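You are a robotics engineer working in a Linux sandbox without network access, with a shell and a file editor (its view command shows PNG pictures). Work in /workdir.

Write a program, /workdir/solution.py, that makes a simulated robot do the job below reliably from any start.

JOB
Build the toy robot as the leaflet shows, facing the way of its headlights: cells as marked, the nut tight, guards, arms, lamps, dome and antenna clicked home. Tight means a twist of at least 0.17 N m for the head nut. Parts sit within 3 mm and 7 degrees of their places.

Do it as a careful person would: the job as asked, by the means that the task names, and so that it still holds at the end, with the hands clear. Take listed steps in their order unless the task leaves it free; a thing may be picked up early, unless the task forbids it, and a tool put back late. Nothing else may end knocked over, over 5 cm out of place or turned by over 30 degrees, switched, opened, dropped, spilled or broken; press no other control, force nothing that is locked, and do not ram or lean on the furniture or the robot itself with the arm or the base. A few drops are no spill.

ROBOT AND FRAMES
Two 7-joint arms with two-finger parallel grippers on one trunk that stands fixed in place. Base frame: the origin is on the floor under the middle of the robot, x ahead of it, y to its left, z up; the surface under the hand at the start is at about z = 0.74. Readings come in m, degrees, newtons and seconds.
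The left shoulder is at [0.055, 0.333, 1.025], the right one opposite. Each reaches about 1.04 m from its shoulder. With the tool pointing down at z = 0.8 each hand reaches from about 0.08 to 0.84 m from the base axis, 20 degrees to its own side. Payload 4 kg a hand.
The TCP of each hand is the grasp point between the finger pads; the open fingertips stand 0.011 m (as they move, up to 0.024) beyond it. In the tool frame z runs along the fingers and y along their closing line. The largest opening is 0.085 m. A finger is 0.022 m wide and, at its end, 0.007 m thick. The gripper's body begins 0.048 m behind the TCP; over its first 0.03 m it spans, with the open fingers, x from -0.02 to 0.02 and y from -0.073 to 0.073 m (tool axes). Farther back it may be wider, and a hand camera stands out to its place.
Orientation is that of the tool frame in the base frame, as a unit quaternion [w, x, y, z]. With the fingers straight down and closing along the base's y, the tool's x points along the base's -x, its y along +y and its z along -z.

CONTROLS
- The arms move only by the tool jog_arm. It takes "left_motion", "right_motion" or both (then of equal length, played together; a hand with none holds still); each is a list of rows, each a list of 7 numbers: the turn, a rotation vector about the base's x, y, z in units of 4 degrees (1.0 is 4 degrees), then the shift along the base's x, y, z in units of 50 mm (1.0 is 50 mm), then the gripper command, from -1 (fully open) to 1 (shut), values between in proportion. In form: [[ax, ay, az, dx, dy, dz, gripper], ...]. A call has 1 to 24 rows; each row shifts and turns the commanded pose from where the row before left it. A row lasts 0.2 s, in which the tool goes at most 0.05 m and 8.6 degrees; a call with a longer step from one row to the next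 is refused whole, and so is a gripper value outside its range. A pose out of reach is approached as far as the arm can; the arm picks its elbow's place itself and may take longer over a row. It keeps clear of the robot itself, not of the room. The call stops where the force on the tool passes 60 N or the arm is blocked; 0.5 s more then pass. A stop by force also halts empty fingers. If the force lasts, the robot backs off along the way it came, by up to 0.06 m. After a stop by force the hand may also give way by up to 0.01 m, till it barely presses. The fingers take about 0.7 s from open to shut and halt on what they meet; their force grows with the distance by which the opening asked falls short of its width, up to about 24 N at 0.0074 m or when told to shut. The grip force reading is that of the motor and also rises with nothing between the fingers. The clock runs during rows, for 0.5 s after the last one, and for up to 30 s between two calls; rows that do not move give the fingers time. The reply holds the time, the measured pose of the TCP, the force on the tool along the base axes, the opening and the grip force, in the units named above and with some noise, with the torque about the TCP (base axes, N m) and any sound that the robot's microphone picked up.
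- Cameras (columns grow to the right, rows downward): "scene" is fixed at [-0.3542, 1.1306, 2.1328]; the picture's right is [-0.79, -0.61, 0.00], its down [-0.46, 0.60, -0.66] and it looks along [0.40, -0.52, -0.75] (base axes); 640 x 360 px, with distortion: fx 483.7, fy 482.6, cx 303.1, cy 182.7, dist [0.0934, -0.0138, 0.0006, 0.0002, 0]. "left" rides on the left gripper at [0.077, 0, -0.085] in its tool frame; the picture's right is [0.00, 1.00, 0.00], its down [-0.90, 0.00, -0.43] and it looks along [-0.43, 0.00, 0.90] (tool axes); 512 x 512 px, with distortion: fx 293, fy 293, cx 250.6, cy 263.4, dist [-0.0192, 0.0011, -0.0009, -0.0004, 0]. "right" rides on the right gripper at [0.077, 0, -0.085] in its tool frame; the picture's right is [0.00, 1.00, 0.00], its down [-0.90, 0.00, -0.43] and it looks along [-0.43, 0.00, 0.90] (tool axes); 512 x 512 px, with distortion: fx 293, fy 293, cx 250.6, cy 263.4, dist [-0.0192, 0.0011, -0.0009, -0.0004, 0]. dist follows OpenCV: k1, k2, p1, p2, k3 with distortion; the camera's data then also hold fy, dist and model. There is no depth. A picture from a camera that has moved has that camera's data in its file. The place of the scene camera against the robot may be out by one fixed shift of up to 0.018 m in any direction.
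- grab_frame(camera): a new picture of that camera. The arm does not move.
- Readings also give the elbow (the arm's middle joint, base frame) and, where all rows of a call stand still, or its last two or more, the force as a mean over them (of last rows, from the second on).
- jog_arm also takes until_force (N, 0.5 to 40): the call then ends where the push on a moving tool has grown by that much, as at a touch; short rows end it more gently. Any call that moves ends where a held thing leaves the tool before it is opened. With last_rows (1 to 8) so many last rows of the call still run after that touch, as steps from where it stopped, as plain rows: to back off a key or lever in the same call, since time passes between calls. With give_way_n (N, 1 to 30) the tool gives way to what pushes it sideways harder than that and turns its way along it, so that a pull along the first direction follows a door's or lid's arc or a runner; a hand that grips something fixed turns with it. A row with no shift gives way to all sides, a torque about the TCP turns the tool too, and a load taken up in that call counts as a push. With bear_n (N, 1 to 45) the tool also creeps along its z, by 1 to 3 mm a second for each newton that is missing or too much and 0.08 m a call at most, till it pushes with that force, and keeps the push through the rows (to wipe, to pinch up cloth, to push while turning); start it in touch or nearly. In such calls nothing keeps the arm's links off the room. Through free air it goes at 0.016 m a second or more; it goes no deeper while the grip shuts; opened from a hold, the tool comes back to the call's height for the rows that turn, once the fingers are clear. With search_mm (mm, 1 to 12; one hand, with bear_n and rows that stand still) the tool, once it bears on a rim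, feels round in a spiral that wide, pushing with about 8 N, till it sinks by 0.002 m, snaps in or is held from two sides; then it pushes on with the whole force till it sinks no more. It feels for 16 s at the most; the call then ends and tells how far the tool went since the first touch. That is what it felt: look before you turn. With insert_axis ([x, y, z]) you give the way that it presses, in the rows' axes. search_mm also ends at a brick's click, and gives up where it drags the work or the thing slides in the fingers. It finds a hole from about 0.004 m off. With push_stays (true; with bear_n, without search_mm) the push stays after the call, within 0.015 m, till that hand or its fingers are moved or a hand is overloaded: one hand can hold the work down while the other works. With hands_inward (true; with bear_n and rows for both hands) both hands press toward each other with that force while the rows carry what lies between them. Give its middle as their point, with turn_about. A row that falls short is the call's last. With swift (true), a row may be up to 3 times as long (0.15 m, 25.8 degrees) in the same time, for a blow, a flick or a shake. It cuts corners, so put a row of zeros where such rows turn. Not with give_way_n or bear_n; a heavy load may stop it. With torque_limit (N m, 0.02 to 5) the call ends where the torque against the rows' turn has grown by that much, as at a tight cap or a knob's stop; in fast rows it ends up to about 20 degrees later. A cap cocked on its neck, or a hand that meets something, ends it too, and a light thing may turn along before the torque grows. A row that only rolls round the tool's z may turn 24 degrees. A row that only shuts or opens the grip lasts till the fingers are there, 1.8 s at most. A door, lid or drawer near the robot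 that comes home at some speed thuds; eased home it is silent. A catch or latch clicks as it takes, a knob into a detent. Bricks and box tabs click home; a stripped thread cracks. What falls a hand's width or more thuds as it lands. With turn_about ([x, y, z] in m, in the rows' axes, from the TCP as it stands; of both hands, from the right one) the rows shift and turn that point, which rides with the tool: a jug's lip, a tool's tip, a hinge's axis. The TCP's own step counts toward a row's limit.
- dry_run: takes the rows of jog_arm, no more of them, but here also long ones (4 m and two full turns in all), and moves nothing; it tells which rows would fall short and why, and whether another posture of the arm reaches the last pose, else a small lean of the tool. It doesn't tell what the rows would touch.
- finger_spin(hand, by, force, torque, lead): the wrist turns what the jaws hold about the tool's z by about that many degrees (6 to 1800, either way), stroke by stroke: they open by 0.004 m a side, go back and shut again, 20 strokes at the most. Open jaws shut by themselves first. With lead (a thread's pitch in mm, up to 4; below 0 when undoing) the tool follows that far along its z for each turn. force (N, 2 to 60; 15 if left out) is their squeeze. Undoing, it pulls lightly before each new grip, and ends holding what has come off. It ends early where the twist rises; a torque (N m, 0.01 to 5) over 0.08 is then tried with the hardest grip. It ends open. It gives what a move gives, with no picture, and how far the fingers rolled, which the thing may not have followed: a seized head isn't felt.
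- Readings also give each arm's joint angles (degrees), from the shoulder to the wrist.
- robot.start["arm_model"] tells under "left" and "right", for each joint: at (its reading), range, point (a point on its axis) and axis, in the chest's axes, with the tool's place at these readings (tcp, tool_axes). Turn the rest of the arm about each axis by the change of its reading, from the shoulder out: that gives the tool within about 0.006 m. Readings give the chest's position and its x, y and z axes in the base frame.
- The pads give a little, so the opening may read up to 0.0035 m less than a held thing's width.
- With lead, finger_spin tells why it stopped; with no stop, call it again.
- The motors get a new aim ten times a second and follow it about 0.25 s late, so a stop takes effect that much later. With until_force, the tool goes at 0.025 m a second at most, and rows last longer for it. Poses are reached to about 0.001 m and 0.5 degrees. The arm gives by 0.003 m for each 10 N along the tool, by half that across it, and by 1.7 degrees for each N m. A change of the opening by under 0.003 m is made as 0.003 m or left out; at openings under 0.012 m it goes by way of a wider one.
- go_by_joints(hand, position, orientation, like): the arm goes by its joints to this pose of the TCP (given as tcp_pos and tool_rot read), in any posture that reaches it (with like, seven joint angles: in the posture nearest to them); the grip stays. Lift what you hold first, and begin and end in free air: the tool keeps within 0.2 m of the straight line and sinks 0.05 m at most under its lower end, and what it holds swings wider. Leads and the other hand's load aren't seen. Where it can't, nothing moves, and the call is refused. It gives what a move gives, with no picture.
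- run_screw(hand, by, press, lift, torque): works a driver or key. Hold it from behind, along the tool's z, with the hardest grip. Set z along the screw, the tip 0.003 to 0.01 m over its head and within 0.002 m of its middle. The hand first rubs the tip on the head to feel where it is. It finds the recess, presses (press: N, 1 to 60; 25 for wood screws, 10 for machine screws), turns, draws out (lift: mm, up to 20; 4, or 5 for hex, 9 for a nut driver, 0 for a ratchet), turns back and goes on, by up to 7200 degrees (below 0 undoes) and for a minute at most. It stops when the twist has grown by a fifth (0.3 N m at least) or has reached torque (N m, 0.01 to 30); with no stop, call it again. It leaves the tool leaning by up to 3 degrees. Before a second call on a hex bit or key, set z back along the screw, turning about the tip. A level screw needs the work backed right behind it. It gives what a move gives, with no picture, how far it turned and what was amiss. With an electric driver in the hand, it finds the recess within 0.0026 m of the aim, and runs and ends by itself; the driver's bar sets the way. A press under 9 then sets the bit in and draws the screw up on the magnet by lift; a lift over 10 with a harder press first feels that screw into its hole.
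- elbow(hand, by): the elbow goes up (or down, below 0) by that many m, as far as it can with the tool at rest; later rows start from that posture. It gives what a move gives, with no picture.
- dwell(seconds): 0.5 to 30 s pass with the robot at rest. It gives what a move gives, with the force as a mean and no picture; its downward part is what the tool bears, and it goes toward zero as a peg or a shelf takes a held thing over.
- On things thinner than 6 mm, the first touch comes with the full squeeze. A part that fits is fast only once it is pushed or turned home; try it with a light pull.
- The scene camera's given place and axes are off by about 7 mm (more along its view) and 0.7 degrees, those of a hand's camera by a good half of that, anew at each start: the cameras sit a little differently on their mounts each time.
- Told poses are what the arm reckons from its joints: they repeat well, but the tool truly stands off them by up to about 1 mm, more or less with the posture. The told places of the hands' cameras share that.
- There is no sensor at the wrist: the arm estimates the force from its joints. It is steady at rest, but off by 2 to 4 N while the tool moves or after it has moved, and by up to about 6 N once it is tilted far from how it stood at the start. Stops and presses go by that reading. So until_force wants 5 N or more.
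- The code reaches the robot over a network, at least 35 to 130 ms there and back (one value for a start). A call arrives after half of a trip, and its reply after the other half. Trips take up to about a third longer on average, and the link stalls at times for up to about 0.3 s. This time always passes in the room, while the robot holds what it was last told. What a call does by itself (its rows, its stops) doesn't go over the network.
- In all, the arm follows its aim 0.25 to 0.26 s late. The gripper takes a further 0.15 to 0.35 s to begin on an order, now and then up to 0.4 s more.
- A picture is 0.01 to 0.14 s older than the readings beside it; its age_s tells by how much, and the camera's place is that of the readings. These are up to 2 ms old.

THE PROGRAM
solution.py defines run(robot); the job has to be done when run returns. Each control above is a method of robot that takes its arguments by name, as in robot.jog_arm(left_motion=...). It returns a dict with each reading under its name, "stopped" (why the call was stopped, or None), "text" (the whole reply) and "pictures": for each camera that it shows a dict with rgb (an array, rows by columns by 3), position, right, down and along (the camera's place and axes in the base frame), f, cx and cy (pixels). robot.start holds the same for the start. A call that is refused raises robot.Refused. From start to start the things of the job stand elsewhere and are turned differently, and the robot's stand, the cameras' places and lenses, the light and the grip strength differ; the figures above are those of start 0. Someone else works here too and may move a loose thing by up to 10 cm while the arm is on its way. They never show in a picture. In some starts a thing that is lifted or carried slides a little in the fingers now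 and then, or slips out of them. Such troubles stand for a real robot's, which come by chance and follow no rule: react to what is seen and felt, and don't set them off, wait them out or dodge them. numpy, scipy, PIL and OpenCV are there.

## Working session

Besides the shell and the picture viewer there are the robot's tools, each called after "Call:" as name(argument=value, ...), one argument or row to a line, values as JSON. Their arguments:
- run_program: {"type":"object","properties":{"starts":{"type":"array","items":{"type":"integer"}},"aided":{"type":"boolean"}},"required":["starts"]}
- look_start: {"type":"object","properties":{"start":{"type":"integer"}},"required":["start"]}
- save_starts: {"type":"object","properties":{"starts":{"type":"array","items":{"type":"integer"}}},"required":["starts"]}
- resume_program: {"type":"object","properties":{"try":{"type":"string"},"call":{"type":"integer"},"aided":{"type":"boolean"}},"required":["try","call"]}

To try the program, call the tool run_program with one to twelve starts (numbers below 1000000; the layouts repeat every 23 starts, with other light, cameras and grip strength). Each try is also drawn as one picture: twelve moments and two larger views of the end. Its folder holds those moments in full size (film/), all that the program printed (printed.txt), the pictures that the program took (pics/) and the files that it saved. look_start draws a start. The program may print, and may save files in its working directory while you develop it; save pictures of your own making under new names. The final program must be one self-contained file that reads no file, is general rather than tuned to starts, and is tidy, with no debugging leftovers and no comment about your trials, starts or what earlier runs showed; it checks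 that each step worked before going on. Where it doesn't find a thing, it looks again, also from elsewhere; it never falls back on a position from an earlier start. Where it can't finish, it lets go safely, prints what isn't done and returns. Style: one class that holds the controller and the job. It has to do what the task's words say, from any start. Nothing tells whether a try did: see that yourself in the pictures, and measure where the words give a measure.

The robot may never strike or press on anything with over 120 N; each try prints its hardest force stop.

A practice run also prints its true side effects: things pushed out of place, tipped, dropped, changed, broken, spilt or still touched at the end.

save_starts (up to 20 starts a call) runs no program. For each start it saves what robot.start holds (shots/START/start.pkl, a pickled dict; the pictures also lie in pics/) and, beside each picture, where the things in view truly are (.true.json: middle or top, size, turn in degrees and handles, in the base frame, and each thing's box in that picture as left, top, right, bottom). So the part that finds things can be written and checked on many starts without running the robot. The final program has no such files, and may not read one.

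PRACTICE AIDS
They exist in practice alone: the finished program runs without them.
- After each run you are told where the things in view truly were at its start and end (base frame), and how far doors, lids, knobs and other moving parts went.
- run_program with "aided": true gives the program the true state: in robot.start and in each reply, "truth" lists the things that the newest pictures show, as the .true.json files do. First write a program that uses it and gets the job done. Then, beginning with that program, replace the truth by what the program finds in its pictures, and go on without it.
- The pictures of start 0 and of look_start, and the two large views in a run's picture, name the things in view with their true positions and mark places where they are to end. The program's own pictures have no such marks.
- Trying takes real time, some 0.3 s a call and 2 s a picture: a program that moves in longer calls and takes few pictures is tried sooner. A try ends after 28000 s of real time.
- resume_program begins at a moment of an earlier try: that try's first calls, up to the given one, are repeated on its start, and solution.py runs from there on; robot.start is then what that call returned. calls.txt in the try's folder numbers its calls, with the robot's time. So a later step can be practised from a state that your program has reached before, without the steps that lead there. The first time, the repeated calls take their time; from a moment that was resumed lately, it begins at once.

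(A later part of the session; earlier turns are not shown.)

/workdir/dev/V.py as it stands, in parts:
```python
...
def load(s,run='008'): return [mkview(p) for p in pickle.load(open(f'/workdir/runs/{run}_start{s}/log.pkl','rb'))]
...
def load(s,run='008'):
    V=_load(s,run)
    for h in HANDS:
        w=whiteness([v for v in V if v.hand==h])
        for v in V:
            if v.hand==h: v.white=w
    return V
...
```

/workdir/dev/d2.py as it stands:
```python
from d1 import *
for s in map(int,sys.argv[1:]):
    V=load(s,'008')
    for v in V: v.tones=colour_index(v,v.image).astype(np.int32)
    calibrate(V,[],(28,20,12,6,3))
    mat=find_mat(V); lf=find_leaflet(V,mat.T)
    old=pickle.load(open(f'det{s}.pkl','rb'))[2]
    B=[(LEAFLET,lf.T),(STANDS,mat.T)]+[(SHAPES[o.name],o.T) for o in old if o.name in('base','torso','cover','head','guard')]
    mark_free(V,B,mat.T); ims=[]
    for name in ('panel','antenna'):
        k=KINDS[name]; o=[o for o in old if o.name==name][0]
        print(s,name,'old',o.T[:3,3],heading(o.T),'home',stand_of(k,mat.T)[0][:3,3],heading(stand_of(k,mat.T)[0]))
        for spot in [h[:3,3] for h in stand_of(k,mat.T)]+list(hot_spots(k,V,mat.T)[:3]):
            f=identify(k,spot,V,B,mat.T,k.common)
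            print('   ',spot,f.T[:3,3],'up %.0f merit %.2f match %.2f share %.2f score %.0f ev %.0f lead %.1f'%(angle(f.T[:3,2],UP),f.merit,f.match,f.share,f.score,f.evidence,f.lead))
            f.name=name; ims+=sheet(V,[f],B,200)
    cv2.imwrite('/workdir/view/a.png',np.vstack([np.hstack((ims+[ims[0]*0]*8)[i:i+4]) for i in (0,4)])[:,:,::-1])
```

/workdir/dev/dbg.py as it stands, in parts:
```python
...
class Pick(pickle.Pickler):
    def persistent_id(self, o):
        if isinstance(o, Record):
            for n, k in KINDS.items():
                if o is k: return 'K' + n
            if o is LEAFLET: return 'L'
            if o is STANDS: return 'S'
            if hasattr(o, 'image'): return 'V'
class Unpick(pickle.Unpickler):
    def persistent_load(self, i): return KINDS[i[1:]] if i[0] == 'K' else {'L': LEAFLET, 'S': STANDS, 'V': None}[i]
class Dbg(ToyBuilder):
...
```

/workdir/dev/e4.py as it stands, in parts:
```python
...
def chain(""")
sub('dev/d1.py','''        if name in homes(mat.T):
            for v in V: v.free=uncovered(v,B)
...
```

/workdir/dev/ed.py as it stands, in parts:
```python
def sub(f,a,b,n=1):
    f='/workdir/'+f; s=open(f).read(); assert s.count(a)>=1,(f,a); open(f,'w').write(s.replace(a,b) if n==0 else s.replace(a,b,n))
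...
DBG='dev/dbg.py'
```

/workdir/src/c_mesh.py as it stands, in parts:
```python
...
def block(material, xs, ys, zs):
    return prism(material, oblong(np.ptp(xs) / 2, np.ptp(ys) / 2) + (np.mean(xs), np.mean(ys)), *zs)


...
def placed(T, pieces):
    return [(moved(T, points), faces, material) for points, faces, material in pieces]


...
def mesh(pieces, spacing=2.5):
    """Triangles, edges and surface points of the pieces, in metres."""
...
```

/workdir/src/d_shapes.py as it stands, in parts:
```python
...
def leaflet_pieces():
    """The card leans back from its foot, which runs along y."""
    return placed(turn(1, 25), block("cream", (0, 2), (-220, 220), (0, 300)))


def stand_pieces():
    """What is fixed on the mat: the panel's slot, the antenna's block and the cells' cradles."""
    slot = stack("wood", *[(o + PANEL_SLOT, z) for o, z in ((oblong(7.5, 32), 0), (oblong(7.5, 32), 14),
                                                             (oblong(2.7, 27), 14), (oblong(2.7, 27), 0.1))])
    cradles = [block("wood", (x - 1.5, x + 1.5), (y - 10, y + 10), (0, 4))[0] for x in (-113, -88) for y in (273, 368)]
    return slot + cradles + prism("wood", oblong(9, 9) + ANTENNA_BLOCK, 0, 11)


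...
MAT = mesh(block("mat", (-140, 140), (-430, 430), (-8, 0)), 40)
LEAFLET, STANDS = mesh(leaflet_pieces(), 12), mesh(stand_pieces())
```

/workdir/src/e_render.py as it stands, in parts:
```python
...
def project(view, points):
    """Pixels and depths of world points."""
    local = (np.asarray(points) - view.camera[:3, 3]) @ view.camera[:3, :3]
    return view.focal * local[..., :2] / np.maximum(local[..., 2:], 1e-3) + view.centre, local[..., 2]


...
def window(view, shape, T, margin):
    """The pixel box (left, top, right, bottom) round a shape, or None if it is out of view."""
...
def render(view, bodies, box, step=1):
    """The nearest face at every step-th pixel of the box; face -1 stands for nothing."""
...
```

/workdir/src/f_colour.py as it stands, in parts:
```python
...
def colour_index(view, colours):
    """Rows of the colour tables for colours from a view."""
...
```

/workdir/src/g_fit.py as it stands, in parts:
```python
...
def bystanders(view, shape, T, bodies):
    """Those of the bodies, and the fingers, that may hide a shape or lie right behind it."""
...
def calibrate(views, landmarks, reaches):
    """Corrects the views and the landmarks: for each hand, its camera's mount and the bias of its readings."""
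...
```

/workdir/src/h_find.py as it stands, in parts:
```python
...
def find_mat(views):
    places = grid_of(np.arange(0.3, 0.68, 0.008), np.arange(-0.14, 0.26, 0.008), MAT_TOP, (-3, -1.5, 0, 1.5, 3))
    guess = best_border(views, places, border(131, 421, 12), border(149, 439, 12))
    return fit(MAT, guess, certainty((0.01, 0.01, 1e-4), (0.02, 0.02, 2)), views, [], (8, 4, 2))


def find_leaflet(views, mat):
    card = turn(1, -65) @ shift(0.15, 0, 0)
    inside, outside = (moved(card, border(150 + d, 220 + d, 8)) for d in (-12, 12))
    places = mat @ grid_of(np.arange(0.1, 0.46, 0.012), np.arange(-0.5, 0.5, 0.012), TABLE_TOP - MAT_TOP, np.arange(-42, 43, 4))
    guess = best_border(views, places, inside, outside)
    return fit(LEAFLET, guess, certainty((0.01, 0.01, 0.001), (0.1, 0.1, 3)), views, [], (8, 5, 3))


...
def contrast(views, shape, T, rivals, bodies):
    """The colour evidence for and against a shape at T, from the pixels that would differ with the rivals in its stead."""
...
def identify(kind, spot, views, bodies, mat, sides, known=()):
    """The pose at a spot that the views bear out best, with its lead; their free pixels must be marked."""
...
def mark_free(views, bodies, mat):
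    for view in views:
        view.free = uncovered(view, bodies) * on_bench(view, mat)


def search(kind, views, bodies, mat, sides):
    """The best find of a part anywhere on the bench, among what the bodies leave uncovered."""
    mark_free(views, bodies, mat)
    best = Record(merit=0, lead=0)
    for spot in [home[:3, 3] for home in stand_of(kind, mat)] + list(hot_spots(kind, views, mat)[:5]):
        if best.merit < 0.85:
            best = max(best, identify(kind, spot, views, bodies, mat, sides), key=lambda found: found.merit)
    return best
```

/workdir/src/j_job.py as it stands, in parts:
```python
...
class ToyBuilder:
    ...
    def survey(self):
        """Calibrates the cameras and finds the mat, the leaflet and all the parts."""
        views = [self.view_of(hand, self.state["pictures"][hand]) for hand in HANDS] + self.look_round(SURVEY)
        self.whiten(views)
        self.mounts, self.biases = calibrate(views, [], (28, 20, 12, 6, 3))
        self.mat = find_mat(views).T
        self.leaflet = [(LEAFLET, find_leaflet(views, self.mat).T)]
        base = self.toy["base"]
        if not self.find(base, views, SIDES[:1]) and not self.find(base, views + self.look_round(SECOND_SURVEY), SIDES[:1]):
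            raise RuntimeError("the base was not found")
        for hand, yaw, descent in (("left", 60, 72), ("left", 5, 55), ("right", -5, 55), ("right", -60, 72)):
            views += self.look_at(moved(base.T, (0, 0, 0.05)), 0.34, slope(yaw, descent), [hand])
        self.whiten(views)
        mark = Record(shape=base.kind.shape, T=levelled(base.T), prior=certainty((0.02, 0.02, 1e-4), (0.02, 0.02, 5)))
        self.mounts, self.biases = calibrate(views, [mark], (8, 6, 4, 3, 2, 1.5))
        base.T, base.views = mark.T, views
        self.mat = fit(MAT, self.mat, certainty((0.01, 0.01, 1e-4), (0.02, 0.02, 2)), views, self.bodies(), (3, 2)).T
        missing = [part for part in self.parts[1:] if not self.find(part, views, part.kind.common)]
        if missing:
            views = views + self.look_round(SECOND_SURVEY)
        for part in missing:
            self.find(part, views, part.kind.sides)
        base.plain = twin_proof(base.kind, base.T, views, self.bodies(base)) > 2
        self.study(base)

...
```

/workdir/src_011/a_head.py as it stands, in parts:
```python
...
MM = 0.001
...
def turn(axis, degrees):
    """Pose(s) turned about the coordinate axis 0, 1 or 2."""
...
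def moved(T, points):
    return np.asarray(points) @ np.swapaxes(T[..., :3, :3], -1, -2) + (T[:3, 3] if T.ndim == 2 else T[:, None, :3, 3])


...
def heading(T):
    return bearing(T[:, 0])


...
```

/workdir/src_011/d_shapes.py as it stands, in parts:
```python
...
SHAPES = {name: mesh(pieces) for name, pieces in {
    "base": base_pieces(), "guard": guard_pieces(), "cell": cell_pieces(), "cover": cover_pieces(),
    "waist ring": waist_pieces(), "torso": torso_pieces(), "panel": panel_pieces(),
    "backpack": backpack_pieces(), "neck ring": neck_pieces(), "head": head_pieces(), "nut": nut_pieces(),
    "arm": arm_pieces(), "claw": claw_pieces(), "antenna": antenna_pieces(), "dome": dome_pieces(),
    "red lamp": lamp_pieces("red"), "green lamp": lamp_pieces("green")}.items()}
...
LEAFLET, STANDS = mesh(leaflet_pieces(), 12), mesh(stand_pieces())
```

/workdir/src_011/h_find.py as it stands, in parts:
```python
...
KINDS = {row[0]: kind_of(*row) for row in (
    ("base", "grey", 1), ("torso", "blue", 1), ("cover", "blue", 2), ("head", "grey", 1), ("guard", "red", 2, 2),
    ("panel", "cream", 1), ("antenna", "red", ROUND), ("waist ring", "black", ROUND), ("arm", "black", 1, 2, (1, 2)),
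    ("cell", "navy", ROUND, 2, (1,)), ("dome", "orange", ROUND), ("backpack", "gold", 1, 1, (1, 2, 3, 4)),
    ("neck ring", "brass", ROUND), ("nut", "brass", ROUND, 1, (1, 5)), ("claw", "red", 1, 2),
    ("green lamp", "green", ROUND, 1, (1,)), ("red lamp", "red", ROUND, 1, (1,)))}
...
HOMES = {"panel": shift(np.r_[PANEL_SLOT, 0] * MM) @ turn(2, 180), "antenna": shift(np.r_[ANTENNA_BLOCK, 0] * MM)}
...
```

```bash
cd /workdir/dev; cat > d3.py <<'E'
from d1 import *
ims=[]
for s in map(int,sys.argv[1:]):
    V=load(s,'008')
    for v in V: v.tones=colour_index(v,v.image).astype(np.int32)
    calibrate(V,[],(28,20,12,6,3))
    mat=find_mat(V); lf=find_leaflet(V,mat.T); print(lf.T[:3,3],heading(lf.T),len(V))
    B=[(LEAFLET,lf.T),(STANDS,mat.T)]
    mark_free(V,B,mat.T)
    for v in V[:10]:
        im=v.image.copy(); im[v.free<.5]=im[v.free<.5]//2; ims.append(cv2.resize(im,(256,256),interpolation=cv2.INTER_AREA))
ims+=[ims[0]*0]*(-len(ims)%5)
cv2.imwrite('/workdir/view/a.png',np.vstack([np.hstack(ims[i:i+5]) for i in range(0,len(ims),5)])[:,:,::-1])
E
./py d3.py 6; cat ../src/e_render.py; cat c1.py
```

```text
[0.6385 0.3501 0.7371] -13.246353430168869 10

# ---------------------------------------------------------------- drawing shapes into a view

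def project(view, points):
    """Pixels and depths of world points."""
    local = (np.asarray(points) - view.camera[:3, 3]) @ view.camera[:3, :3]
    return view.focal * local[..., :2] / np.maximum(local[..., 2:], 1e-3) + view.centre, local[..., 2]


def rays(view, pixels):
    flat = (np.asarray(pixels, float) - view.centre) / view.focal
    return unit(np.concatenate([flat, np.ones(flat.shape[:-1] + (1,))], axis=-1) @ view.camera[:3, :3].T)


def at_height(view, pixels, z):
    d = rays(view, pixels)
    return view.camera[:3, 3] + d * (z - view.camera[2, 3]) / np.minimum(d[..., 2:], -1e-3)


def window(view, shape, T, margin):
    """The pixel box (left, top, right, bottom) round a shape, or None if it is out of view."""
    pixels, depth = project(view, moved(T, shape.corners))
    pixels = pixels[depth > 0.02]
    if not len(pixels):
        return None
    size = view.image.shape[1::-1]
    low = np.clip(np.floor(pixels.min(0) - margin), 0, size).astype(int)
    high = np.clip(np.ceil(pixels.max(0) + margin), 0, size).astype(int)
    return None if np.any(high - low <= margin) else np.r_[low, high]


def spans(first, last):
    """For ranges of integers: the range that each member belongs to, and the member."""
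    count = np.maximum(last - first + 1, 0)
    owner = np.repeat(np.arange(len(count)), count)
    return owner, np.arange(len(owner)) - np.repeat(np.cumsum(count) - count - first, count)


def render(view, bodies, box, step=1):
    """The nearest face at every step-th pixel of the box; face -1 stands for nothing."""
    corners = np.concatenate([moved(T, s.points)[s.faces] for s, T in bodies])
    normals = np.concatenate([s.normals @ T[:3, :3].T for s, T in bodies])
    levels = np.sum(normals * corners[:, 0], axis=1)
    pixels, depth = project(view, corners)
    pixels = (pixels - box[:2]) / step
    width, height = (box[2:] - box[:2] + step - 1) // step
    clearance = normals @ view.camera[:3, 3] - levels
    keep = np.flatnonzero((clearance > 1e-6) & (depth.min(1) > 0.012) & (pixels[..., 0].max(1) >= 0)
                          & (pixels[..., 0].min(1) <= width))
    tri = pixels[keep]
    tri = np.take_along_axis(tri, np.argsort(tri[..., 1], axis=1)[..., None], axis=1)
    face, row = spans(np.ceil(np.maximum(tri[:, 0, 1], 0)).astype(int),
                      np.floor(np.minimum(tri[:, 2, 1], height - 1)).astype(int))
    (x0, y0), (x1, y1), (x2, y2) = tri[face].transpose(1, 2, 0)
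    long = x0 + (x2 - x0) * (row - y0) / (y2 - y0 + 1e-9)
    short = np.where(row < y1, x0 + (x1 - x0) * (row - y0) / (y1 - y0 + 1e-9),
                     x1 + (x2 - x1) * (row - y1) / (y2 - y1 + 1e-9))
    line, column = spans(np.ceil(np.clip(np.minimum(long, short), 0, width)).astype(int),
                         np.floor(np.clip(np.maximum(long, short), -1, width - 1)).astype(int))
    face = keep[face]
    slope = -(normals[face] @ view.camera[:3, :3]) / clearance[face, None]
    start = (slope[:, 0] * (box[0] - view.centre[0]) / view.focal[0]
             + slope[:, 1] * (box[1] + step * row - view.centre[1]) / view.focal[1] + slope[:, 2])
    nearness = start[line] + (slope[:, 0] * step / view.focal[0])[line] * column
    keys = np.full(width * height, -1)
    np.maximum.at(keys, (row * width)[line] + column, (nearness * 1e6).astype(np.int64) << 20 | face[line])
    return Record(face=np.where(keys < 0, -1, keys & 0xFFFFF).reshape(height, width), box=box, step=step,
                  normals=np.r_[normals, [UP]], levels=np.r_[levels, -10.0],
                  materials=np.concatenate([s.materials for s, _ in bodies] + [[MATERIAL["other"]]]),
                  body=np.concatenate([np.full(len(s.faces), k) for k, (s, _) in enumerate(bodies)] + [[-1]]))


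def outline(view, shape, T, others, spacing=2.5):
    """Points on the visible edges of a shape, with the materials to their two sides."""
    box = window(view, shape, T, 5)
    if box is None:
        return None
    eye = moved(inverse(T), view.camera[:3, 3])
    facing = np.sum(shape.normals * (eye - shape.points[shape.faces[:, 0]]), axis=1)[shape.beside] > 0
    edges = shape.edges[(facing[:, 0] != facing[:, 1]) | (shape.sharp & facing[:, 0])]
    ends, depth = project(view, moved(T, shape.points[edges]))
    along = ends[:, 1] - ends[:, 0]
    length = np.minimum(np.linalg.norm(along, axis=1), 900) * (depth.min(1) > 0.02) / spacing
    reached = np.r_[0, np.cumsum(length)]
    edge, tick = spans(np.ceil(reached[:-1]).astype(int), np.ceil(reached[1:]).astype(int) - 1)
    share = ((tick - reached[edge]) / length[edge])[:, None]
    points = (1 - share) * shape.points[edges[edge, 0]] + share * shape.points[edges[edge, 1]]
    world = moved(T, points)
    normal = unit(along[edge])[:, ::-1] * (1, -1)
    probes = project(view, world)[0][:, None] + np.array([-1.3, 1.3, -3.0, 3.0])[:, None] * normal[:, None]
    probes = np.round(probes).astype(int) - box[:2]
    inside = np.all((probes >= 0) & (probes < box[2:] - box[:2]), axis=(1, 2))
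    drawn = render(view, [(shape, T)] + others, box)
    face = drawn.face[tuple(np.clip(probes, 0, box[2:] - box[:2] - 1)[..., ::-1].transpose(2, 0, 1))]
    normals, materials, body = drawn.normals[face], drawn.materials[face], drawn.body[face]
    above = np.sum(normals * world[:, None], axis=2) - drawn.levels[face]
    reach = 0.8 * MM + 2.5 * np.linalg.norm(world - view.camera[:3, 3], axis=1, keepdims=True) / view.focal[0]
    own = (np.abs(above) < reach) & (body == 0)
    crease = own[:, 0] & own[:, 1] & (materials[:, 0] == materials[:, 1])
    keep = inside & own[:, :2].any(1) & np.all(above[:, :2] > -reach, axis=1)
    keep &= np.all(materials != MATERIAL["hand"], axis=1)
    keep &= ~crease | (np.sum(normals[:, 0] * normals[:, 1], axis=1) < 0.86)
    plain = np.all((materials[:, :2] == materials[:, 2:]) & (np.sum(normals[:, :2] * normals[:, 2:], axis=2) > 0.8), axis=1)
    return Record(points=points[keep], normal=normal[keep], materials=materials[keep, :2], plain=plain[keep],
                  spacing=spacing) if keep.sum() > 3 else None

from V import *
STARTS=(0,2,3,6,7,9,10,11,12,14,16,20)
def truthof(V):
    out=[]
    for v in V:
        for t in v.truth or []:
            if not any(t['name']==u['name'] and t['centre']==u['centre'] for u in out): out.append(t)
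    return out
if __name__=='__main__':
  ims=[]
  for s in STARTS:
    V=load(s); b=[t for t in truthof(V) if 'base' in t['name']][0]
    m=Record(shape=SHAPES['base'],T=at(*b['centre'][:2],.748,b['yaw']-90),prior=certainty([.02,.02,.0001],[.02,.02,5]))
    t=time.time(); calibrate(V,[],(28,20,12,6,3)); M=calibrate(V,[m],(8,6,4,3,2,1.5)); t=time.time()-t
    out=[]
    for v in V:
        f=fit(m.shape,m.T,certainty(.003,1),[v],[],(2,1.5),slack=1e-6)
        if f.seen>200: out.append(np.r_[offset(f.T,m.T)*1000,f.match])
    fs=[fit(v.fingers,v.tool,certainty(.003,.01),[v],[],(2,1.5),slack=1e-6) for v in V]
    print(s,'%.1fs'%t,[(offset(M[h],MOUNT)*1000).round(1) for h in HANDS],((m.T[:3,3]-b['centre'])[:2]*1000).round(1),'rms',np.sqrt((np.array(out)**2).mean(0)).round(2),np.mean([offset(f.T,v.tool)[:3]@v.tool[:3,:3]*1000 for f,v in zip(fs,V)],0).round(2))
    ims.append(draw(V[5],[(m.shape,m.T)],size=300))
  montage(ims,6,'../view/a.png')
def calib(s):
    V=load(s); b=[t for t in truthof(V) if 'base' in t['name']][0]
    m=Record(shape=SHAPES['base'],T=at(*b['centre'][:2],.748,b['yaw']-90),prior=certainty([.02,.02,.0001],[.02,.02,5]))
    calibrate(V,[],(28,20,12,6,3)); M,Bs=calibrate(V,[m],(8,6,4,3,2,1.5))
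    return V,m,M,Bs
def plane(v,T,xr,yr,s,step=10,gam=.7):
    X,Y=np.meshgrid(np.arange(xr[1],xr[0],-1/s),np.arange(yr[1],yr[0],-1/s),indexing='ij')
    uv=project(v,moved(T,np.stack([X,Y,0*X],-1)*MM))[0].astype(np.float32)
    im=(255*(cv2.remap(v.image,uv,None,cv2.INTER_CUBIC)[...,::-1]/255.)**gam).astype(np.uint8); g=im.copy()
    for x in range(int(np.ceil(xr[0]/step)*step),xr[1],step):
        u=int(round((xr[1]-x)*s)); cv2.line(g,(0,u),(im.shape[1],u),(0,255,0),1); cv2.putText(im,str(x),(0,u),0,0.38,(255,0,255),1)
    for y in range(int(np.ceil(yr[0]/step)*step),yr[1],step):
        u=int(round((yr[1]-y)*s)); cv2.line(g,(u,0),(u,im.shape[0]),(0,255,0),1); cv2.putText(im,str(y),(u,12),0,0.38,(255,0,255),1)
    return cv2.addWeighted(im,0.75,g,0.25,0)
```

View /workdir/view/a.png

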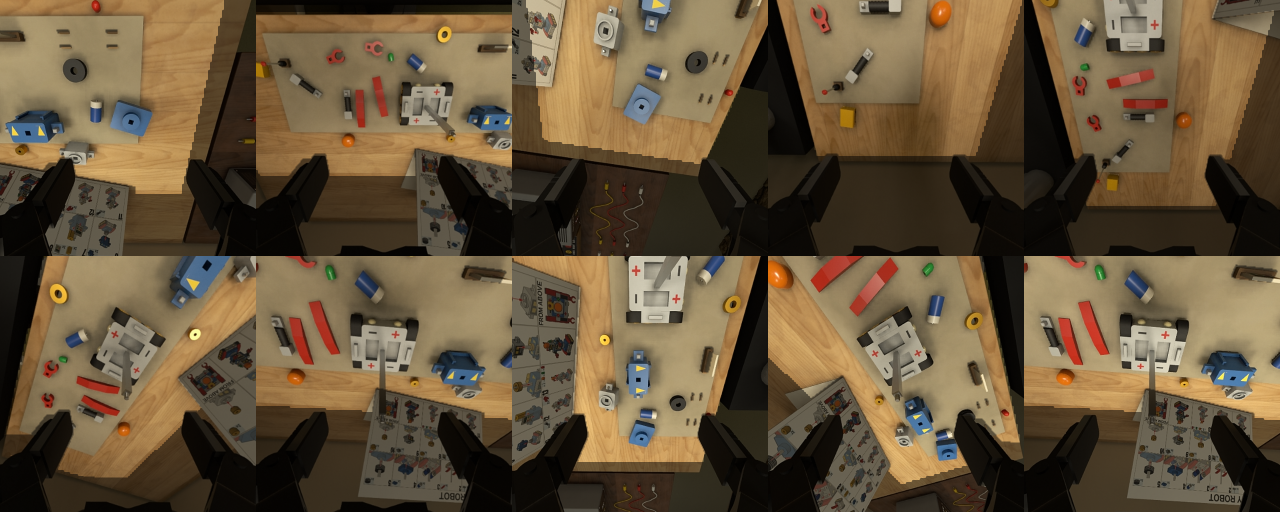

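```bash
cd /workdir/dev; cat > d3.py <<'E'
from d1 import *
ims=[]; s=6
V=load(s,'008')
for v in V: v.tones=colour_index(v,v.image).astype(np.int32)
calibrate(V,[],(28,20,12,6,3))
mat=find_mat(V); lf=find_leaflet(V,mat.T)
old=pickle.load(open(f'det{s}.pkl','rb'))[2]
B=[(LEAFLET,lf.T),(STANDS,mat.T)]+[(SHAPES[o.name],o.T) for o in old if o.name in('base','torso','cover','head','guard')]
mark_free(V,B,mat.T); k=KINDS['panel']
f=identify(k,np.array([0.6671,0.4568,0.7781]),V,B,mat.T,k.common); print(f.T, f.merit)
for v in f.views:
    box=window(v,k.shape,f.T,4)
    if box is None: continue
    o=bystanders(v,k.shape,f.T,B); d=render(v,[(k.shape,f.T)]+o,box)
    print(len(o),any(b[0] is LEAFLET for b in o),contrast([v],k.shape,f.T,[],B),(d.body[d.face]==0).sum(), v.play)
    im=v.image[box[1]:box[3],box[0]:box[2]]; m=np.uint8(np.dstack([d.body[d.face]==0,d.body[d.face]==1,d.body[d.face]>1])*255)
    ims.append(np.vstack([cv2.resize(x,(200,200),interpolation=cv2.INTER_NEAREST) for x in (im,m)]))
cv2.imwrite('/workdir/view/a.png',np.hstack(ims)[:,:,::-1])
E
./py d3.py
```

```text
[[-0.0253 -0.9797  0.199   0.6876]
 [ 0.0457  0.1977  0.9792  0.4602]
 [-0.9986  0.0339  0.0398  0.7425]
 [ 0.      0.      0.      1.    ]] 0.9828482863092456
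2 True (np.float64(0.0), np.float64(-0.0)) 198 [ 0.2825  0.4305  0.2331  0.2125 -0.3465  0.3961  0.5826]
3 True (np.float64(0.0), np.float64(-0.0)) 130 [ 0.551  -0.9704 -0.5981 -1.4489 -0.0473 -1.2361 -0.5989]
2 True (np.float64(1235.411028956063), np.float64(18.95136296749115)) 2251 [-1.7878 -0.0246 -0.6802 -0.0054  1.6843  0.0728  3.2636]
5 True (np.float64(0.0), np.float64(-0.0)) 120 [ 0.9548  0.1644  1.4172  1.1142 -1.8267 -0.5275 -0.411 ]
3 True (np.float64(1.507357120513916), np.float64(0.026604413986206055)) 102 [-1.768   0.4523 -0.6637 -0.0299  1.6739  1.1873  0.5048]
3 True (np.float64(0.0), np.float64(-0.0)) 104 [ 0.4686 -0.2849  0.0321 -0.1906 -0.3693 -0.5891  0.4385]
5 True (np.float64(0.0), np.float64(-0.0)) 123 [ 1.3     0.24    1.9953  1.6326 -2.5451 -0.7395 -0.2592]
```

View /workdir/view/a.png

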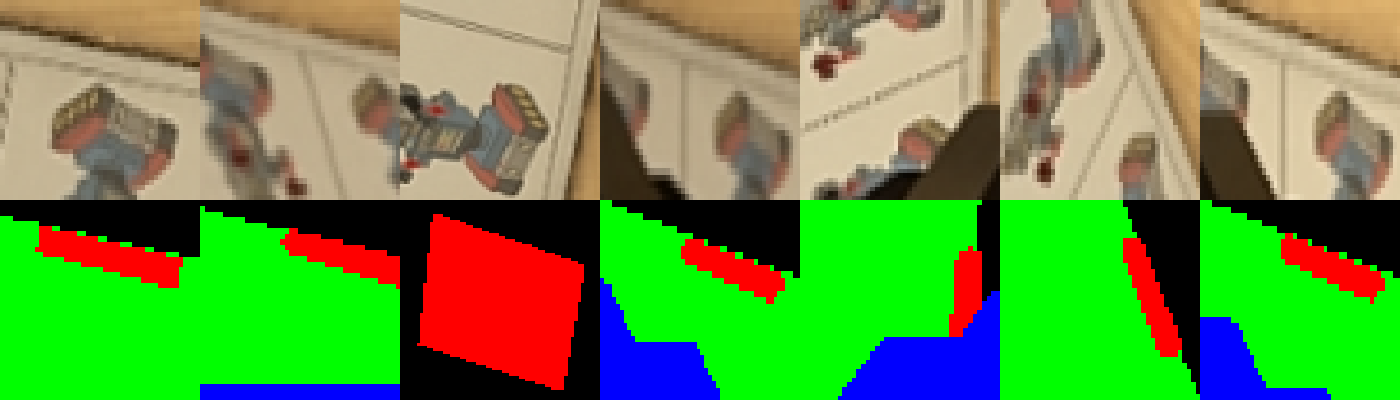

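```bash
cd /workdir/dev; cat ed.py; python - <<'E'
from ed import *
sub(D,'''    """The card leans back from its foot, which runs along y."""
    return placed(turn(1, 25), block("cream", (0, 2), (-220, 220), (0, 300)))''','''    """The card leans back from its foot, which runs along y; it is tiled, as a face can't be drawn in part."""
    tiles = [block("cream", (0, 2), (y, y + 110), (z, z + 100)) for y in range(-220, 220, 110) for z in range(0, 300, 100)]
    return placed(turn(1, 25), sum(tiles, []))''')
sub(H,'''        if best.merit < 0.85:
            best = max(best, identify(kind, spot, views, bodies, mat, sides), key=lambda found: found.merit)
    return best''','''        best = max(best, identify(kind, spot, views, bodies, mat, sides), key=lambda found: found.merit)
        if best.merit > 0.85 or best.merit > 0.6 and kind.name in HOMES and best.T[2, 2] > 0.9:
            break
    return best''')
E
(for s in 2 6 9 14 0 10; do ./py d2.py $s; done > /tmp/a.txt 2>&1 &) ; for s in 3 7 12 16 11 20; do ./py d2.py $s; done > /tmp/b.txt 2>&1; sleep 8; cat /tmp/a.txt /tmp/b.txt | sed 's/\[[^]]*\] \[/[/' | cut -c1-130 | grep -v "merit -\|merit 0.[012]"
```

```text
def sub(f,a,b,n=1):
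    f='/workdir/'+f; s=open(f).read(); assert s.count(a)>=1,(f,a); open(f,'w').write(s.replace(a,b) if n==0 else s.replace(a,b,n))
def cut(f,a,b,new):
    f='/workdir/'+f; s=open(f).read(); i=s.index(a); j=s.index(b,i) if b else len(s); open(f,'w').write(s[:i]+new+s[j:])
A,Bk,C,D,Er,F,G,H,I,J=['src/'+n+'.py' for n in 'a_head b_kin c_mesh d_shapes e_render f_colour g_fit h_find i_room j_job'.split()]
DBG='dev/dbg.py'
2 panel old [0.4229 0.2997 0.7481] 179.97118253384664 home [0.4239 0.2991 0.748 ] 179.95608243507823
    [0.4244 0.3007 0.7487] up 1 merit 0.88 match 0.75 share 0.90 score 241 ev 933 lead 1.1
    [0.3647 0.5938 0.744 ] up 91 merit 0.32 match 0.36 share 0.62 score -74 ev 1654 lead -13.8
    [0.7556 0.5234 0.7489] up 95 merit 0.83 match 0.75 share 0.84 score 57 ev 4 lead -2.1
2 antenna old [ 0.4576 -0.2464  0.7478] 0.06884411930349964 home [ 0.4585 -0.2459  0.7478] -0.04391756492176311
    [ 0.4579 -0.2487  0.7484] up 1 merit 0.98 match 0.86 share 0.91 score 134 ev 260 lead 7.9
    [0.517  0.2566 0.755 ] up 92 merit 0.39 match 0.31 share 0.76 score -116 ev 1940 lead -7.3
6 panel old [0.2728 0.3005 0.7482] 179.82539397195904 home [0.2729 0.2993 0.7478] 179.94172159835523
    [0.2744 0.301  0.7487] up 1 merit 0.79 match 0.66 share 0.89 score 461 ev 2197 lead 1.2
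    [0.6677 0.1182 0.7422] up 77 merit 0.90 match 0.69 share 0.99 score 282 ev 1386 lead 1.2
6 antenna old [ 0.3064 -0.2458  0.7478] -0.17112194874606454 home [ 0.3074 -0.2458  0.7477] -0.058278401644769384
    [ 0.3077 -0.2471  0.7481] up 0 merit 1.07 match 0.92 share 0.97 score 193 ev 353 lead 8.7
9 panel old [0.3256 0.299  0.7481] -179.5147608721876 home [0.3259 0.2994 0.7479] 179.77200270270274
    [0.3257 0.3011 0.7481] up 1 merit 0.78 match 0.70 share 0.84 score 210 ev 948 lead 1.5
    [0.6647 0.5065 0.7423] up 91 merit 0.74 match 0.74 share 0.75 score 37 ev 139 lead 0.0
    [0.6967 0.4993 0.7435] up 89 merit 0.43 match 0.62 share 0.50 score 29 ev 0 lead -5.5
9 antenna old [ 0.3582 -0.2457  0.7477] 0.06333776517715266 home [ 0.3587 -0.2458  0.7478] -0.22799729729726068
    [ 0.3585 -0.2476  0.7485] up 0 merit 1.08 match 0.92 share 0.98 score 194 ev 400 lead 9.6
    [0.2438 0.088  0.7473] up 92 merit 0.47 match 0.27 share 0.89 score -214 ev 889 lead -10.1
14 panel old [0.2862 0.3087 0.7482] 179.49447227472297 home [0.2857 0.3078 0.7478] 179.5433765980902
    [0.287  0.3086 0.7484] up 1 merit 1.02 match 0.92 share 0.91 score 571 ev 2518 lead 3.1
    [0.6073 0.5152 0.7421] up 92 merit 0.91 match 0.73 share 0.96 score 78 ev 242 lead 0.0
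    [0.6126 0.4558 0.7423] up 90 merit 0.88 match 0.74 share 0.92 score 80 ev 245 lead 0.0
14 antenna old [ 0.3157 -0.2373  0.748 ] -0.15796541081744708 home [ 0.3164 -0.2375  0.7479] -0.45662340190979106
    [ 0.3162 -0.2386  0.7485] up 0 merit 1.01 match 0.83 share 0.99 score 140 ev 332 lead 8.1
0 panel old [0.2738 0.3013 0.748 ] 179.85424001585156 home [0.2743 0.301  0.7478] -179.92449757251876
    [0.2754 0.301  0.7484] up 0 merit 0.92 match 0.83 share 0.88 score 329 ev 1528 lead 2.1
    [0.5938 0.4836 0.7422] up 91 merit 0.96 match 0.76 share 0.99 score 68 ev 167 lead 0.0
    [0.5783 0.5523 0.7421] up 86 merit 0.95 match 0.79 share 0.95 score 82 ev 119 lead 0.0
0 antenna old [ 0.3085 -0.2447  0.7479] -0.01557944446816629 home [ 0.31   -0.244   0.7476] 0.075502427481238
    [ 0.3088 -0.245   0.7484] up 0 merit 1.06 match 0.89 share 0.98 score 211 ev 417 lead 10.0
10 panel old [0.2733 0.2011 0.7479] 179.86909176204264 home [0.2742 0.1991 0.7478] -179.98008331291888
    [0.2738 0.2033 0.7478] up 1 merit 0.77 match 0.86 share 0.66 score 131 ev 869 lead 1.3
    [0.6645 0.0847 0.7423] up 83 merit 0.87 match 0.67 share 0.97 score 247 ev 1520 lead 1.4
    [0.5926 0.1662 0.7428] up 89 merit 0.46 match 0.50 share 0.66 score -26 ev 890 lead -8.2
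10 antenna old [ 0.3093 -0.346   0.7478] 0.19845628449313857 home [ 0.3094 -0.3459  0.748 ] 0.01991668708113246
    [ 0.3096 -0.3478  0.749 ] up 1 merit 1.07 match 0.91 share 0.98 score 160 ev 276 lead 8.7
3 panel old [0.4234 0.1494 0.7482] 179.90415216847177 home [0.4237 0.1493 0.7479] -179.90158748650953
    [0.4248 0.1501 0.748 ] up 1 merit 0.79 match 0.64 share 0.91 score 292 ev 1337 lead 1.1
    [0.8221 0.008  0.7424] up 84 merit 0.99 match 0.79 share 1.00 score 130 ev 479 lead 0.1
3 antenna old [ 0.4585 -0.3966  0.748 ] 0.1874939085975978 home [ 0.4597 -0.3957  0.7479] 0.09841251349049525
    [ 0.459  -0.3972  0.7485] up 0 merit 1.10 match 0.94 share 0.97 score 168 ev 295 lead 8.0
    [ 0.3247 -0.1303  0.7472] up 89 merit 0.55 match 0.33 share 0.93 score -108 ev 441 lead -7.0
7 panel old [0.4241 0.2004 0.7483] -179.8583590225296 home [0.4241 0.1998 0.7479] -179.9826113491465
    [0.4241 0.201  0.7483] up 0 merit 0.66 match 0.55 share 0.83 score 194 ev 898 lead 0.2
7 antenna old [ 0.4588 -0.3453  0.7478] -0.15657525048584886 home [ 0.4593 -0.3452  0.7478] 0.01738865085351378
    [ 0.4595 -0.3456  0.7484] up 0 merit 1.06 match 0.90 share 0.97 score 186 ev 352 lead 9.4
    [ 0.3885 -0.1421  0.7649] up 102 merit 0.46 match 0.53 share 0.62 score -44 ev 993 lead -4.3
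12 panel old [0.2716 0.1788 0.7477] -179.51913742854276 home [0.2719 0.1775 0.7478] -179.5421484745668
    [0.2727 0.1784 0.7481] up 1 merit 0.77 match 0.70 share 0.83 score 417 ev 1912 lead 1.8
    [0.2727 0.1784 0.7481] up 1 merit 0.77 match 0.70 share 0.83 score 417 ev 1912 lead 1.8
12 antenna old [ 0.3104 -0.3676  0.7478] 0.41475183660779213 home [ 0.3112 -0.3672  0.7479] 0.4578515254332211
    [ 0.31   -0.3709  0.7484] up 1 merit 1.07 match 0.93 share 0.95 score 166 ev 232 lead 8.7
    [ 0.3666 -0.2649  0.7565] up 93 merit 0.57 match 0.51 share 0.77 score 33 ev 1183 lead 3.6
    [ 0.3968 -0.2959  0.7554] up 93 merit 0.31 match 0.37 share 0.60 score -63 ev 524 lead -5.2
16 panel old [0.2775 0.3017 0.7484] -179.8755198068049 home [0.2786 0.3012 0.7478] -179.99797521733208
    [0.2789 0.302  0.7486] up 0 merit 0.76 match 0.66 share 0.85 score 388 ev 1608 lead 1.9
    [0.2789 0.302  0.7486] up 0 merit 0.76 match 0.66 share 0.85 score 388 ev 1608 lead 1.9
16 antenna old [ 0.3125 -0.2439  0.7477] -0.05522084920773623 home [ 0.3136 -0.2438  0.7476] 0.0020247826679166098
    [ 0.3124 -0.2446  0.7482] up 0 merit 1.08 match 0.91 share 0.99 score 182 ev 340 lead 9.3
    [0.1634 0.3442 0.7471] up 90 merit 0.59 match 0.33 share 0.98 score -49 ev 614 lead -4.5
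    [ 0.5215 -0.0606  0.7564] up 91 merit 0.73 match 0.48 share 0.99 score 105 ev 1206 lead 6.9
    [0.4767 0.3516 0.7547] up 88 merit 0.67 match 0.54 share 0.87 score 26 ev 286 lead 3.0
11 panel old [0.3255 0.2928 0.748 ] -179.4913277607111 home [0.325  0.2937 0.7478] -179.73382428650947
    [0.3256 0.2943 0.7482] up 1 merit 0.78 match 0.73 share 0.81 score 189 ev 954 lead 0.9
    [0.728  0.0823 0.7425] up 77 merit 0.95 match 0.75 share 0.99 score 252 ev 1039 lead 0.4
11 antenna old [ 0.3623 -0.2517  0.7476] 0.14992814331643448 home [ 0.3625 -0.2511  0.7476] 0.2661757134905389
    [ 0.3627 -0.2528  0.7481] up 0 merit 1.07 match 0.92 share 0.96 score 207 ev 372 lead 9.9
    [0.2227 0.0528 0.743 ] up 83 merit 0.30 match 0.27 share 0.69 score -186 ev 800 lead -9.4
    [0.2916 0.4419 0.7549] up 89 merit 0.30 match 0.44 share 0.52 score -32 ev 368 lead -3.5
20 panel old [0.4736 0.2012 0.7483] 179.94495323093471 home [0.4736 0.2    0.7479] -179.91374280735633
    [0.4743 0.2018 0.7481] up 1 merit 0.70 match 0.55 share 0.89 score 212 ev 935 lead 0.5
    [0.4743 0.2018 0.7481] up 1 merit 0.70 match 0.55 share 0.89 score 212 ev 935 lead 0.5
20 antenna old [ 0.509  -0.3453  0.748 ] 0.00303168771384473 home [ 0.5095 -0.3449  0.7479] 0.0862571926437028
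    [ 0.5084 -0.3464  0.7483] up 0 merit 1.06 match 0.91 share 0.96 score 184 ev 336 lead 8.9
```

```bash
cd /workdir/dev; cat > d3.py <<'E'
from d1 import *
ims=[]
for s,ks in ((6,(1,4,8)),(11,(1,4,5)),(3,(4,5))):
    V=load(s,'008')
    for v in V: v.tones=colour_index(v,v.image).astype(np.int32)
    calibrate(V,[],(28,20,12,6,3))
    mat=find_mat(V); lf=find_leaflet(V,mat.T)
    for k in ks:
        v=V[k]; im=v.image.copy()
        back=[(0,-220,0),(254,-220,0),(127,-220,272),(0,-220,0),(0,220,0),(254,220,0),(127,220,272),(0,220,0)]
        uv,d=project(v,moved(lf.T,np.array(back)*MM))
        cv2.polylines(im,[np.int32(uv)],False,(0,255,0),1); ims.append(cv2.resize(im,(400,400),interpolation=cv2.INTER_AREA))
cv2.imwrite('/workdir/view/a.png',np.vstack([np.hstack(ims[i:i+4]) for i in (0,4)])[:,:,::-1])
E
./py d3.py
```

```text
(no output)
```

View /workdir/view/a.png

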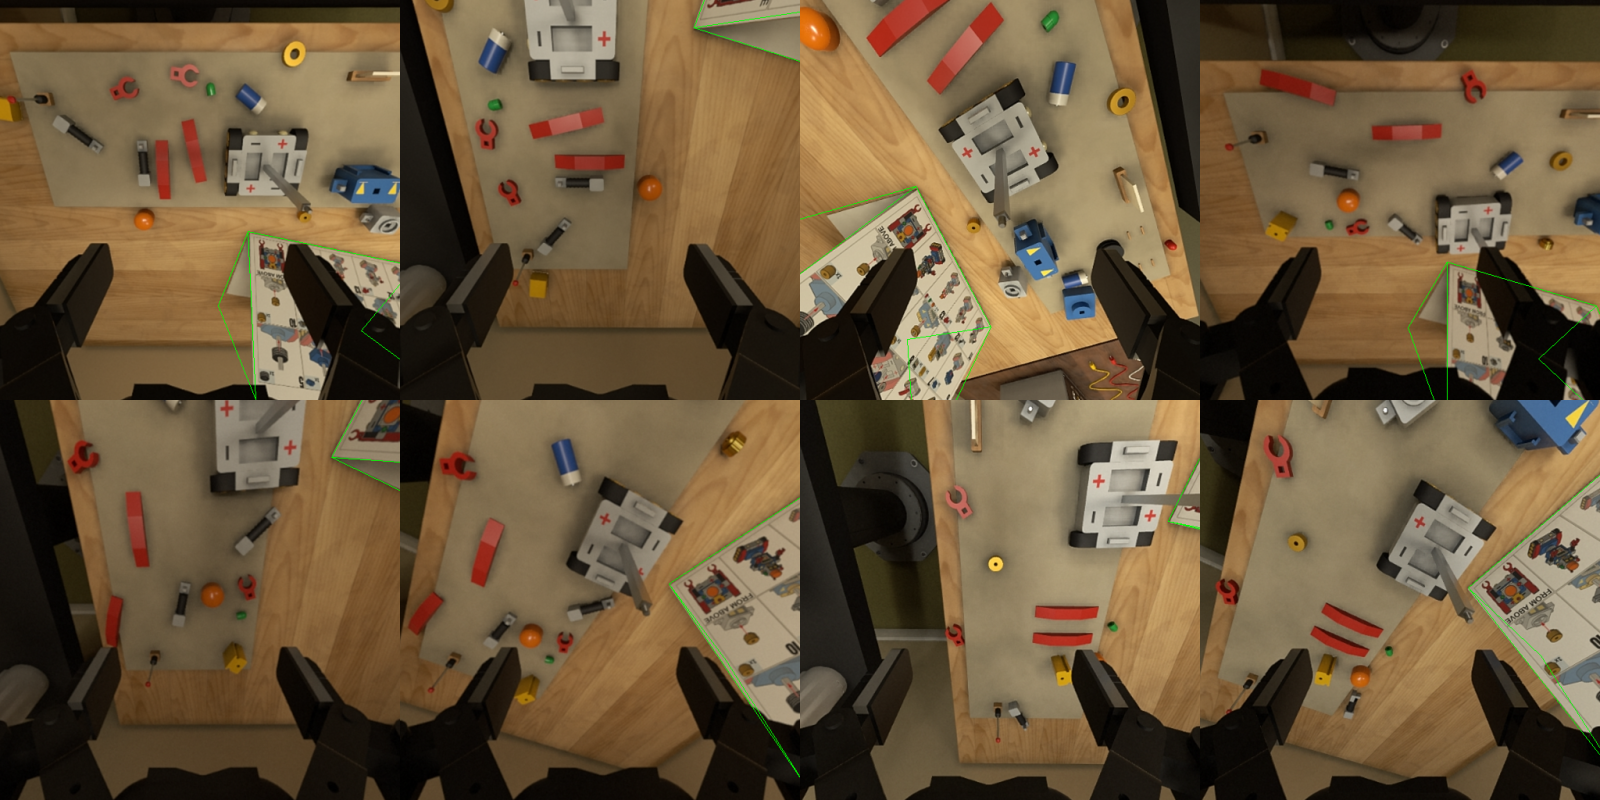

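```bash
cd /workdir/dev; python - <<'E'
from ed import *
sub(D,'''LEAFLET, STANDS = mesh(leaflet_pieces(), 12), mesh(stand_pieces())''','''LEAFLET, STANDS = mesh(leaflet_pieces(), 12), mesh(stand_pieces())
LEAFLET_FOOT = mesh(block("other", (-10, 210), (-232, 232), (0, 9)), 12)''')
sub(J,'''        self.leaflet = [(LEAFLET, find_leaflet(views, self.mat).T)]''','''        self.leaflet = list(itertools.product((LEAFLET, LEAFLET_FOOT), [find_leaflet(views, self.mat).T]))''')
sub(DBG,"            if o is STANDS: return 'S'","            if o is STANDS: return 'S'\n            if o is LEAFLET_FOOT: return 'F'")
sub(DBG,"'S': STANDS,","'S': STANDS, 'F': LEAFLET_FOOT,")
sub('dev/d2.py',"B=[(LEAFLET,lf.T),","B=[(LEAFLET,lf.T),(LEAFLET_FOOT,lf.T),")
sub('dev/d2.py',"('panel','antenna')","('panel',)")
sub('dev/d1.py',"B=[(LEAFLET,lf.T),(STANDS,mat.T)]","B=[(LEAFLET,lf.T),(STANDS,mat.T),(LEAFLET_FOOT,lf.T)]")
E
(for s in 6 9 14 0 10; do ./py d2.py $s; done > /tmp/a.txt 2>&1 &) ; for s in 2 3 11 7 20; do ./py d2.py $s; done > /tmp/b.txt 2>&1; sleep 4; cat /tmp/a.txt /tmp/b.txt | sed 's/\[[^]]*\] \[/[/' | cut -c1-110 | grep -v "merit -\|merit 0.[012]"
```

```text
6 panel old [0.2728 0.3005 0.7482] 179.82539397195904 home [0.2729 0.2993 0.7478] 179.94172159835523
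    [0.2744 0.301  0.7487] up 1 merit 0.79 match 0.66 share 0.89 score 461 ev 2197 lead 1.2
    [0.2744 0.301  0.7487] up 1 merit 0.79 match 0.66 share 0.89 score 461 ev 2197 lead 1.2
9 panel old [0.3256 0.299  0.7481] -179.5147608721876 home [0.3259 0.2994 0.7479] 179.77200270270274
    [0.3257 0.3011 0.7481] up 1 merit 0.78 match 0.70 share 0.84 score 210 ev 948 lead 1.5
    [0.3257 0.3011 0.7481] up 1 merit 0.78 match 0.70 share 0.84 score 210 ev 948 lead 1.5
14 panel old [0.2862 0.3087 0.7482] 179.49447227472297 home [0.2857 0.3078 0.7478] 179.5433765980902
    [0.287  0.3086 0.7484] up 1 merit 1.02 match 0.92 share 0.91 score 571 ev 2518 lead 3.1
    [0.2705 0.4486 0.7579] up 104 merit 0.37 match 0.48 share 0.56 score -30 ev 1073 lead -10.4
    [0.287  0.3086 0.7484] up 1 merit 1.02 match 0.92 share 0.91 score 571 ev 2518 lead 3.1
0 panel old [0.2738 0.3013 0.748 ] 179.85424001585156 home [0.2743 0.301  0.7478] -179.92449757251876
    [0.2754 0.301  0.7484] up 0 merit 0.92 match 0.83 share 0.88 score 329 ev 1528 lead 2.1
    [0.2754 0.301  0.7484] up 0 merit 0.92 match 0.83 share 0.88 score 329 ev 1528 lead 2.1
10 panel old [0.2733 0.2011 0.7479] 179.86909176204264 home [0.2742 0.1991 0.7478] -179.98008331291888
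    [0.2738 0.2033 0.7478] up 1 merit 0.77 match 0.86 share 0.66 score 131 ev 869 lead 1.3
    [0.2738 0.2033 0.7478] up 1 merit 0.77 match 0.86 share 0.66 score 131 ev 869 lead 1.3
    [0.605  0.2041 0.7425] up 89 merit 0.48 match 0.49 share 0.68 score -17 ev 492 lead -2.3
2 panel old [0.4229 0.2997 0.7481] 179.97118253384664 home [0.4239 0.2991 0.748 ] 179.95608243507823
    [0.4244 0.3007 0.7487] up 1 merit 0.88 match 0.75 share 0.90 score 241 ev 933 lead 1.1
    [0.3647 0.5938 0.744 ] up 91 merit 0.32 match 0.36 share 0.62 score -74 ev 1654 lead -13.8
3 panel old [0.4234 0.1494 0.7482] 179.90415216847177 home [0.4237 0.1493 0.7479] -179.90158748650953
    [0.4248 0.1501 0.748 ] up 1 merit 0.79 match 0.64 share 0.91 score 292 ev 1337 lead 1.1
11 panel old [0.3255 0.2928 0.748 ] -179.4913277607111 home [0.325  0.2937 0.7478] -179.73382428650947
    [0.3256 0.2943 0.7482] up 1 merit 0.78 match 0.73 share 0.81 score 189 ev 954 lead 0.9
    [0.3256 0.2943 0.7482] up 1 merit 0.78 match 0.73 share 0.81 score 189 ev 954 lead 0.9
7 panel old [0.4241 0.2004 0.7483] -179.8583590225296 home [0.4241 0.1998 0.7479] -179.9826113491465
    [0.4241 0.201  0.7483] up 0 merit 0.66 match 0.55 share 0.83 score 194 ev 898 lead 0.2
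20 panel old [0.4736 0.2012 0.7483] 179.94495323093471 home [0.4736 0.2    0.7479] -179.91374280735633
    [0.4743 0.2018 0.7481] up 1 merit 0.70 match 0.55 share 0.89 score 212 ev 935 lead 0.5
    [0.4743 0.2018 0.7481] up 1 merit 0.70 match 0.55 share 0.89 score 212 ev 935 lead 0.5
```

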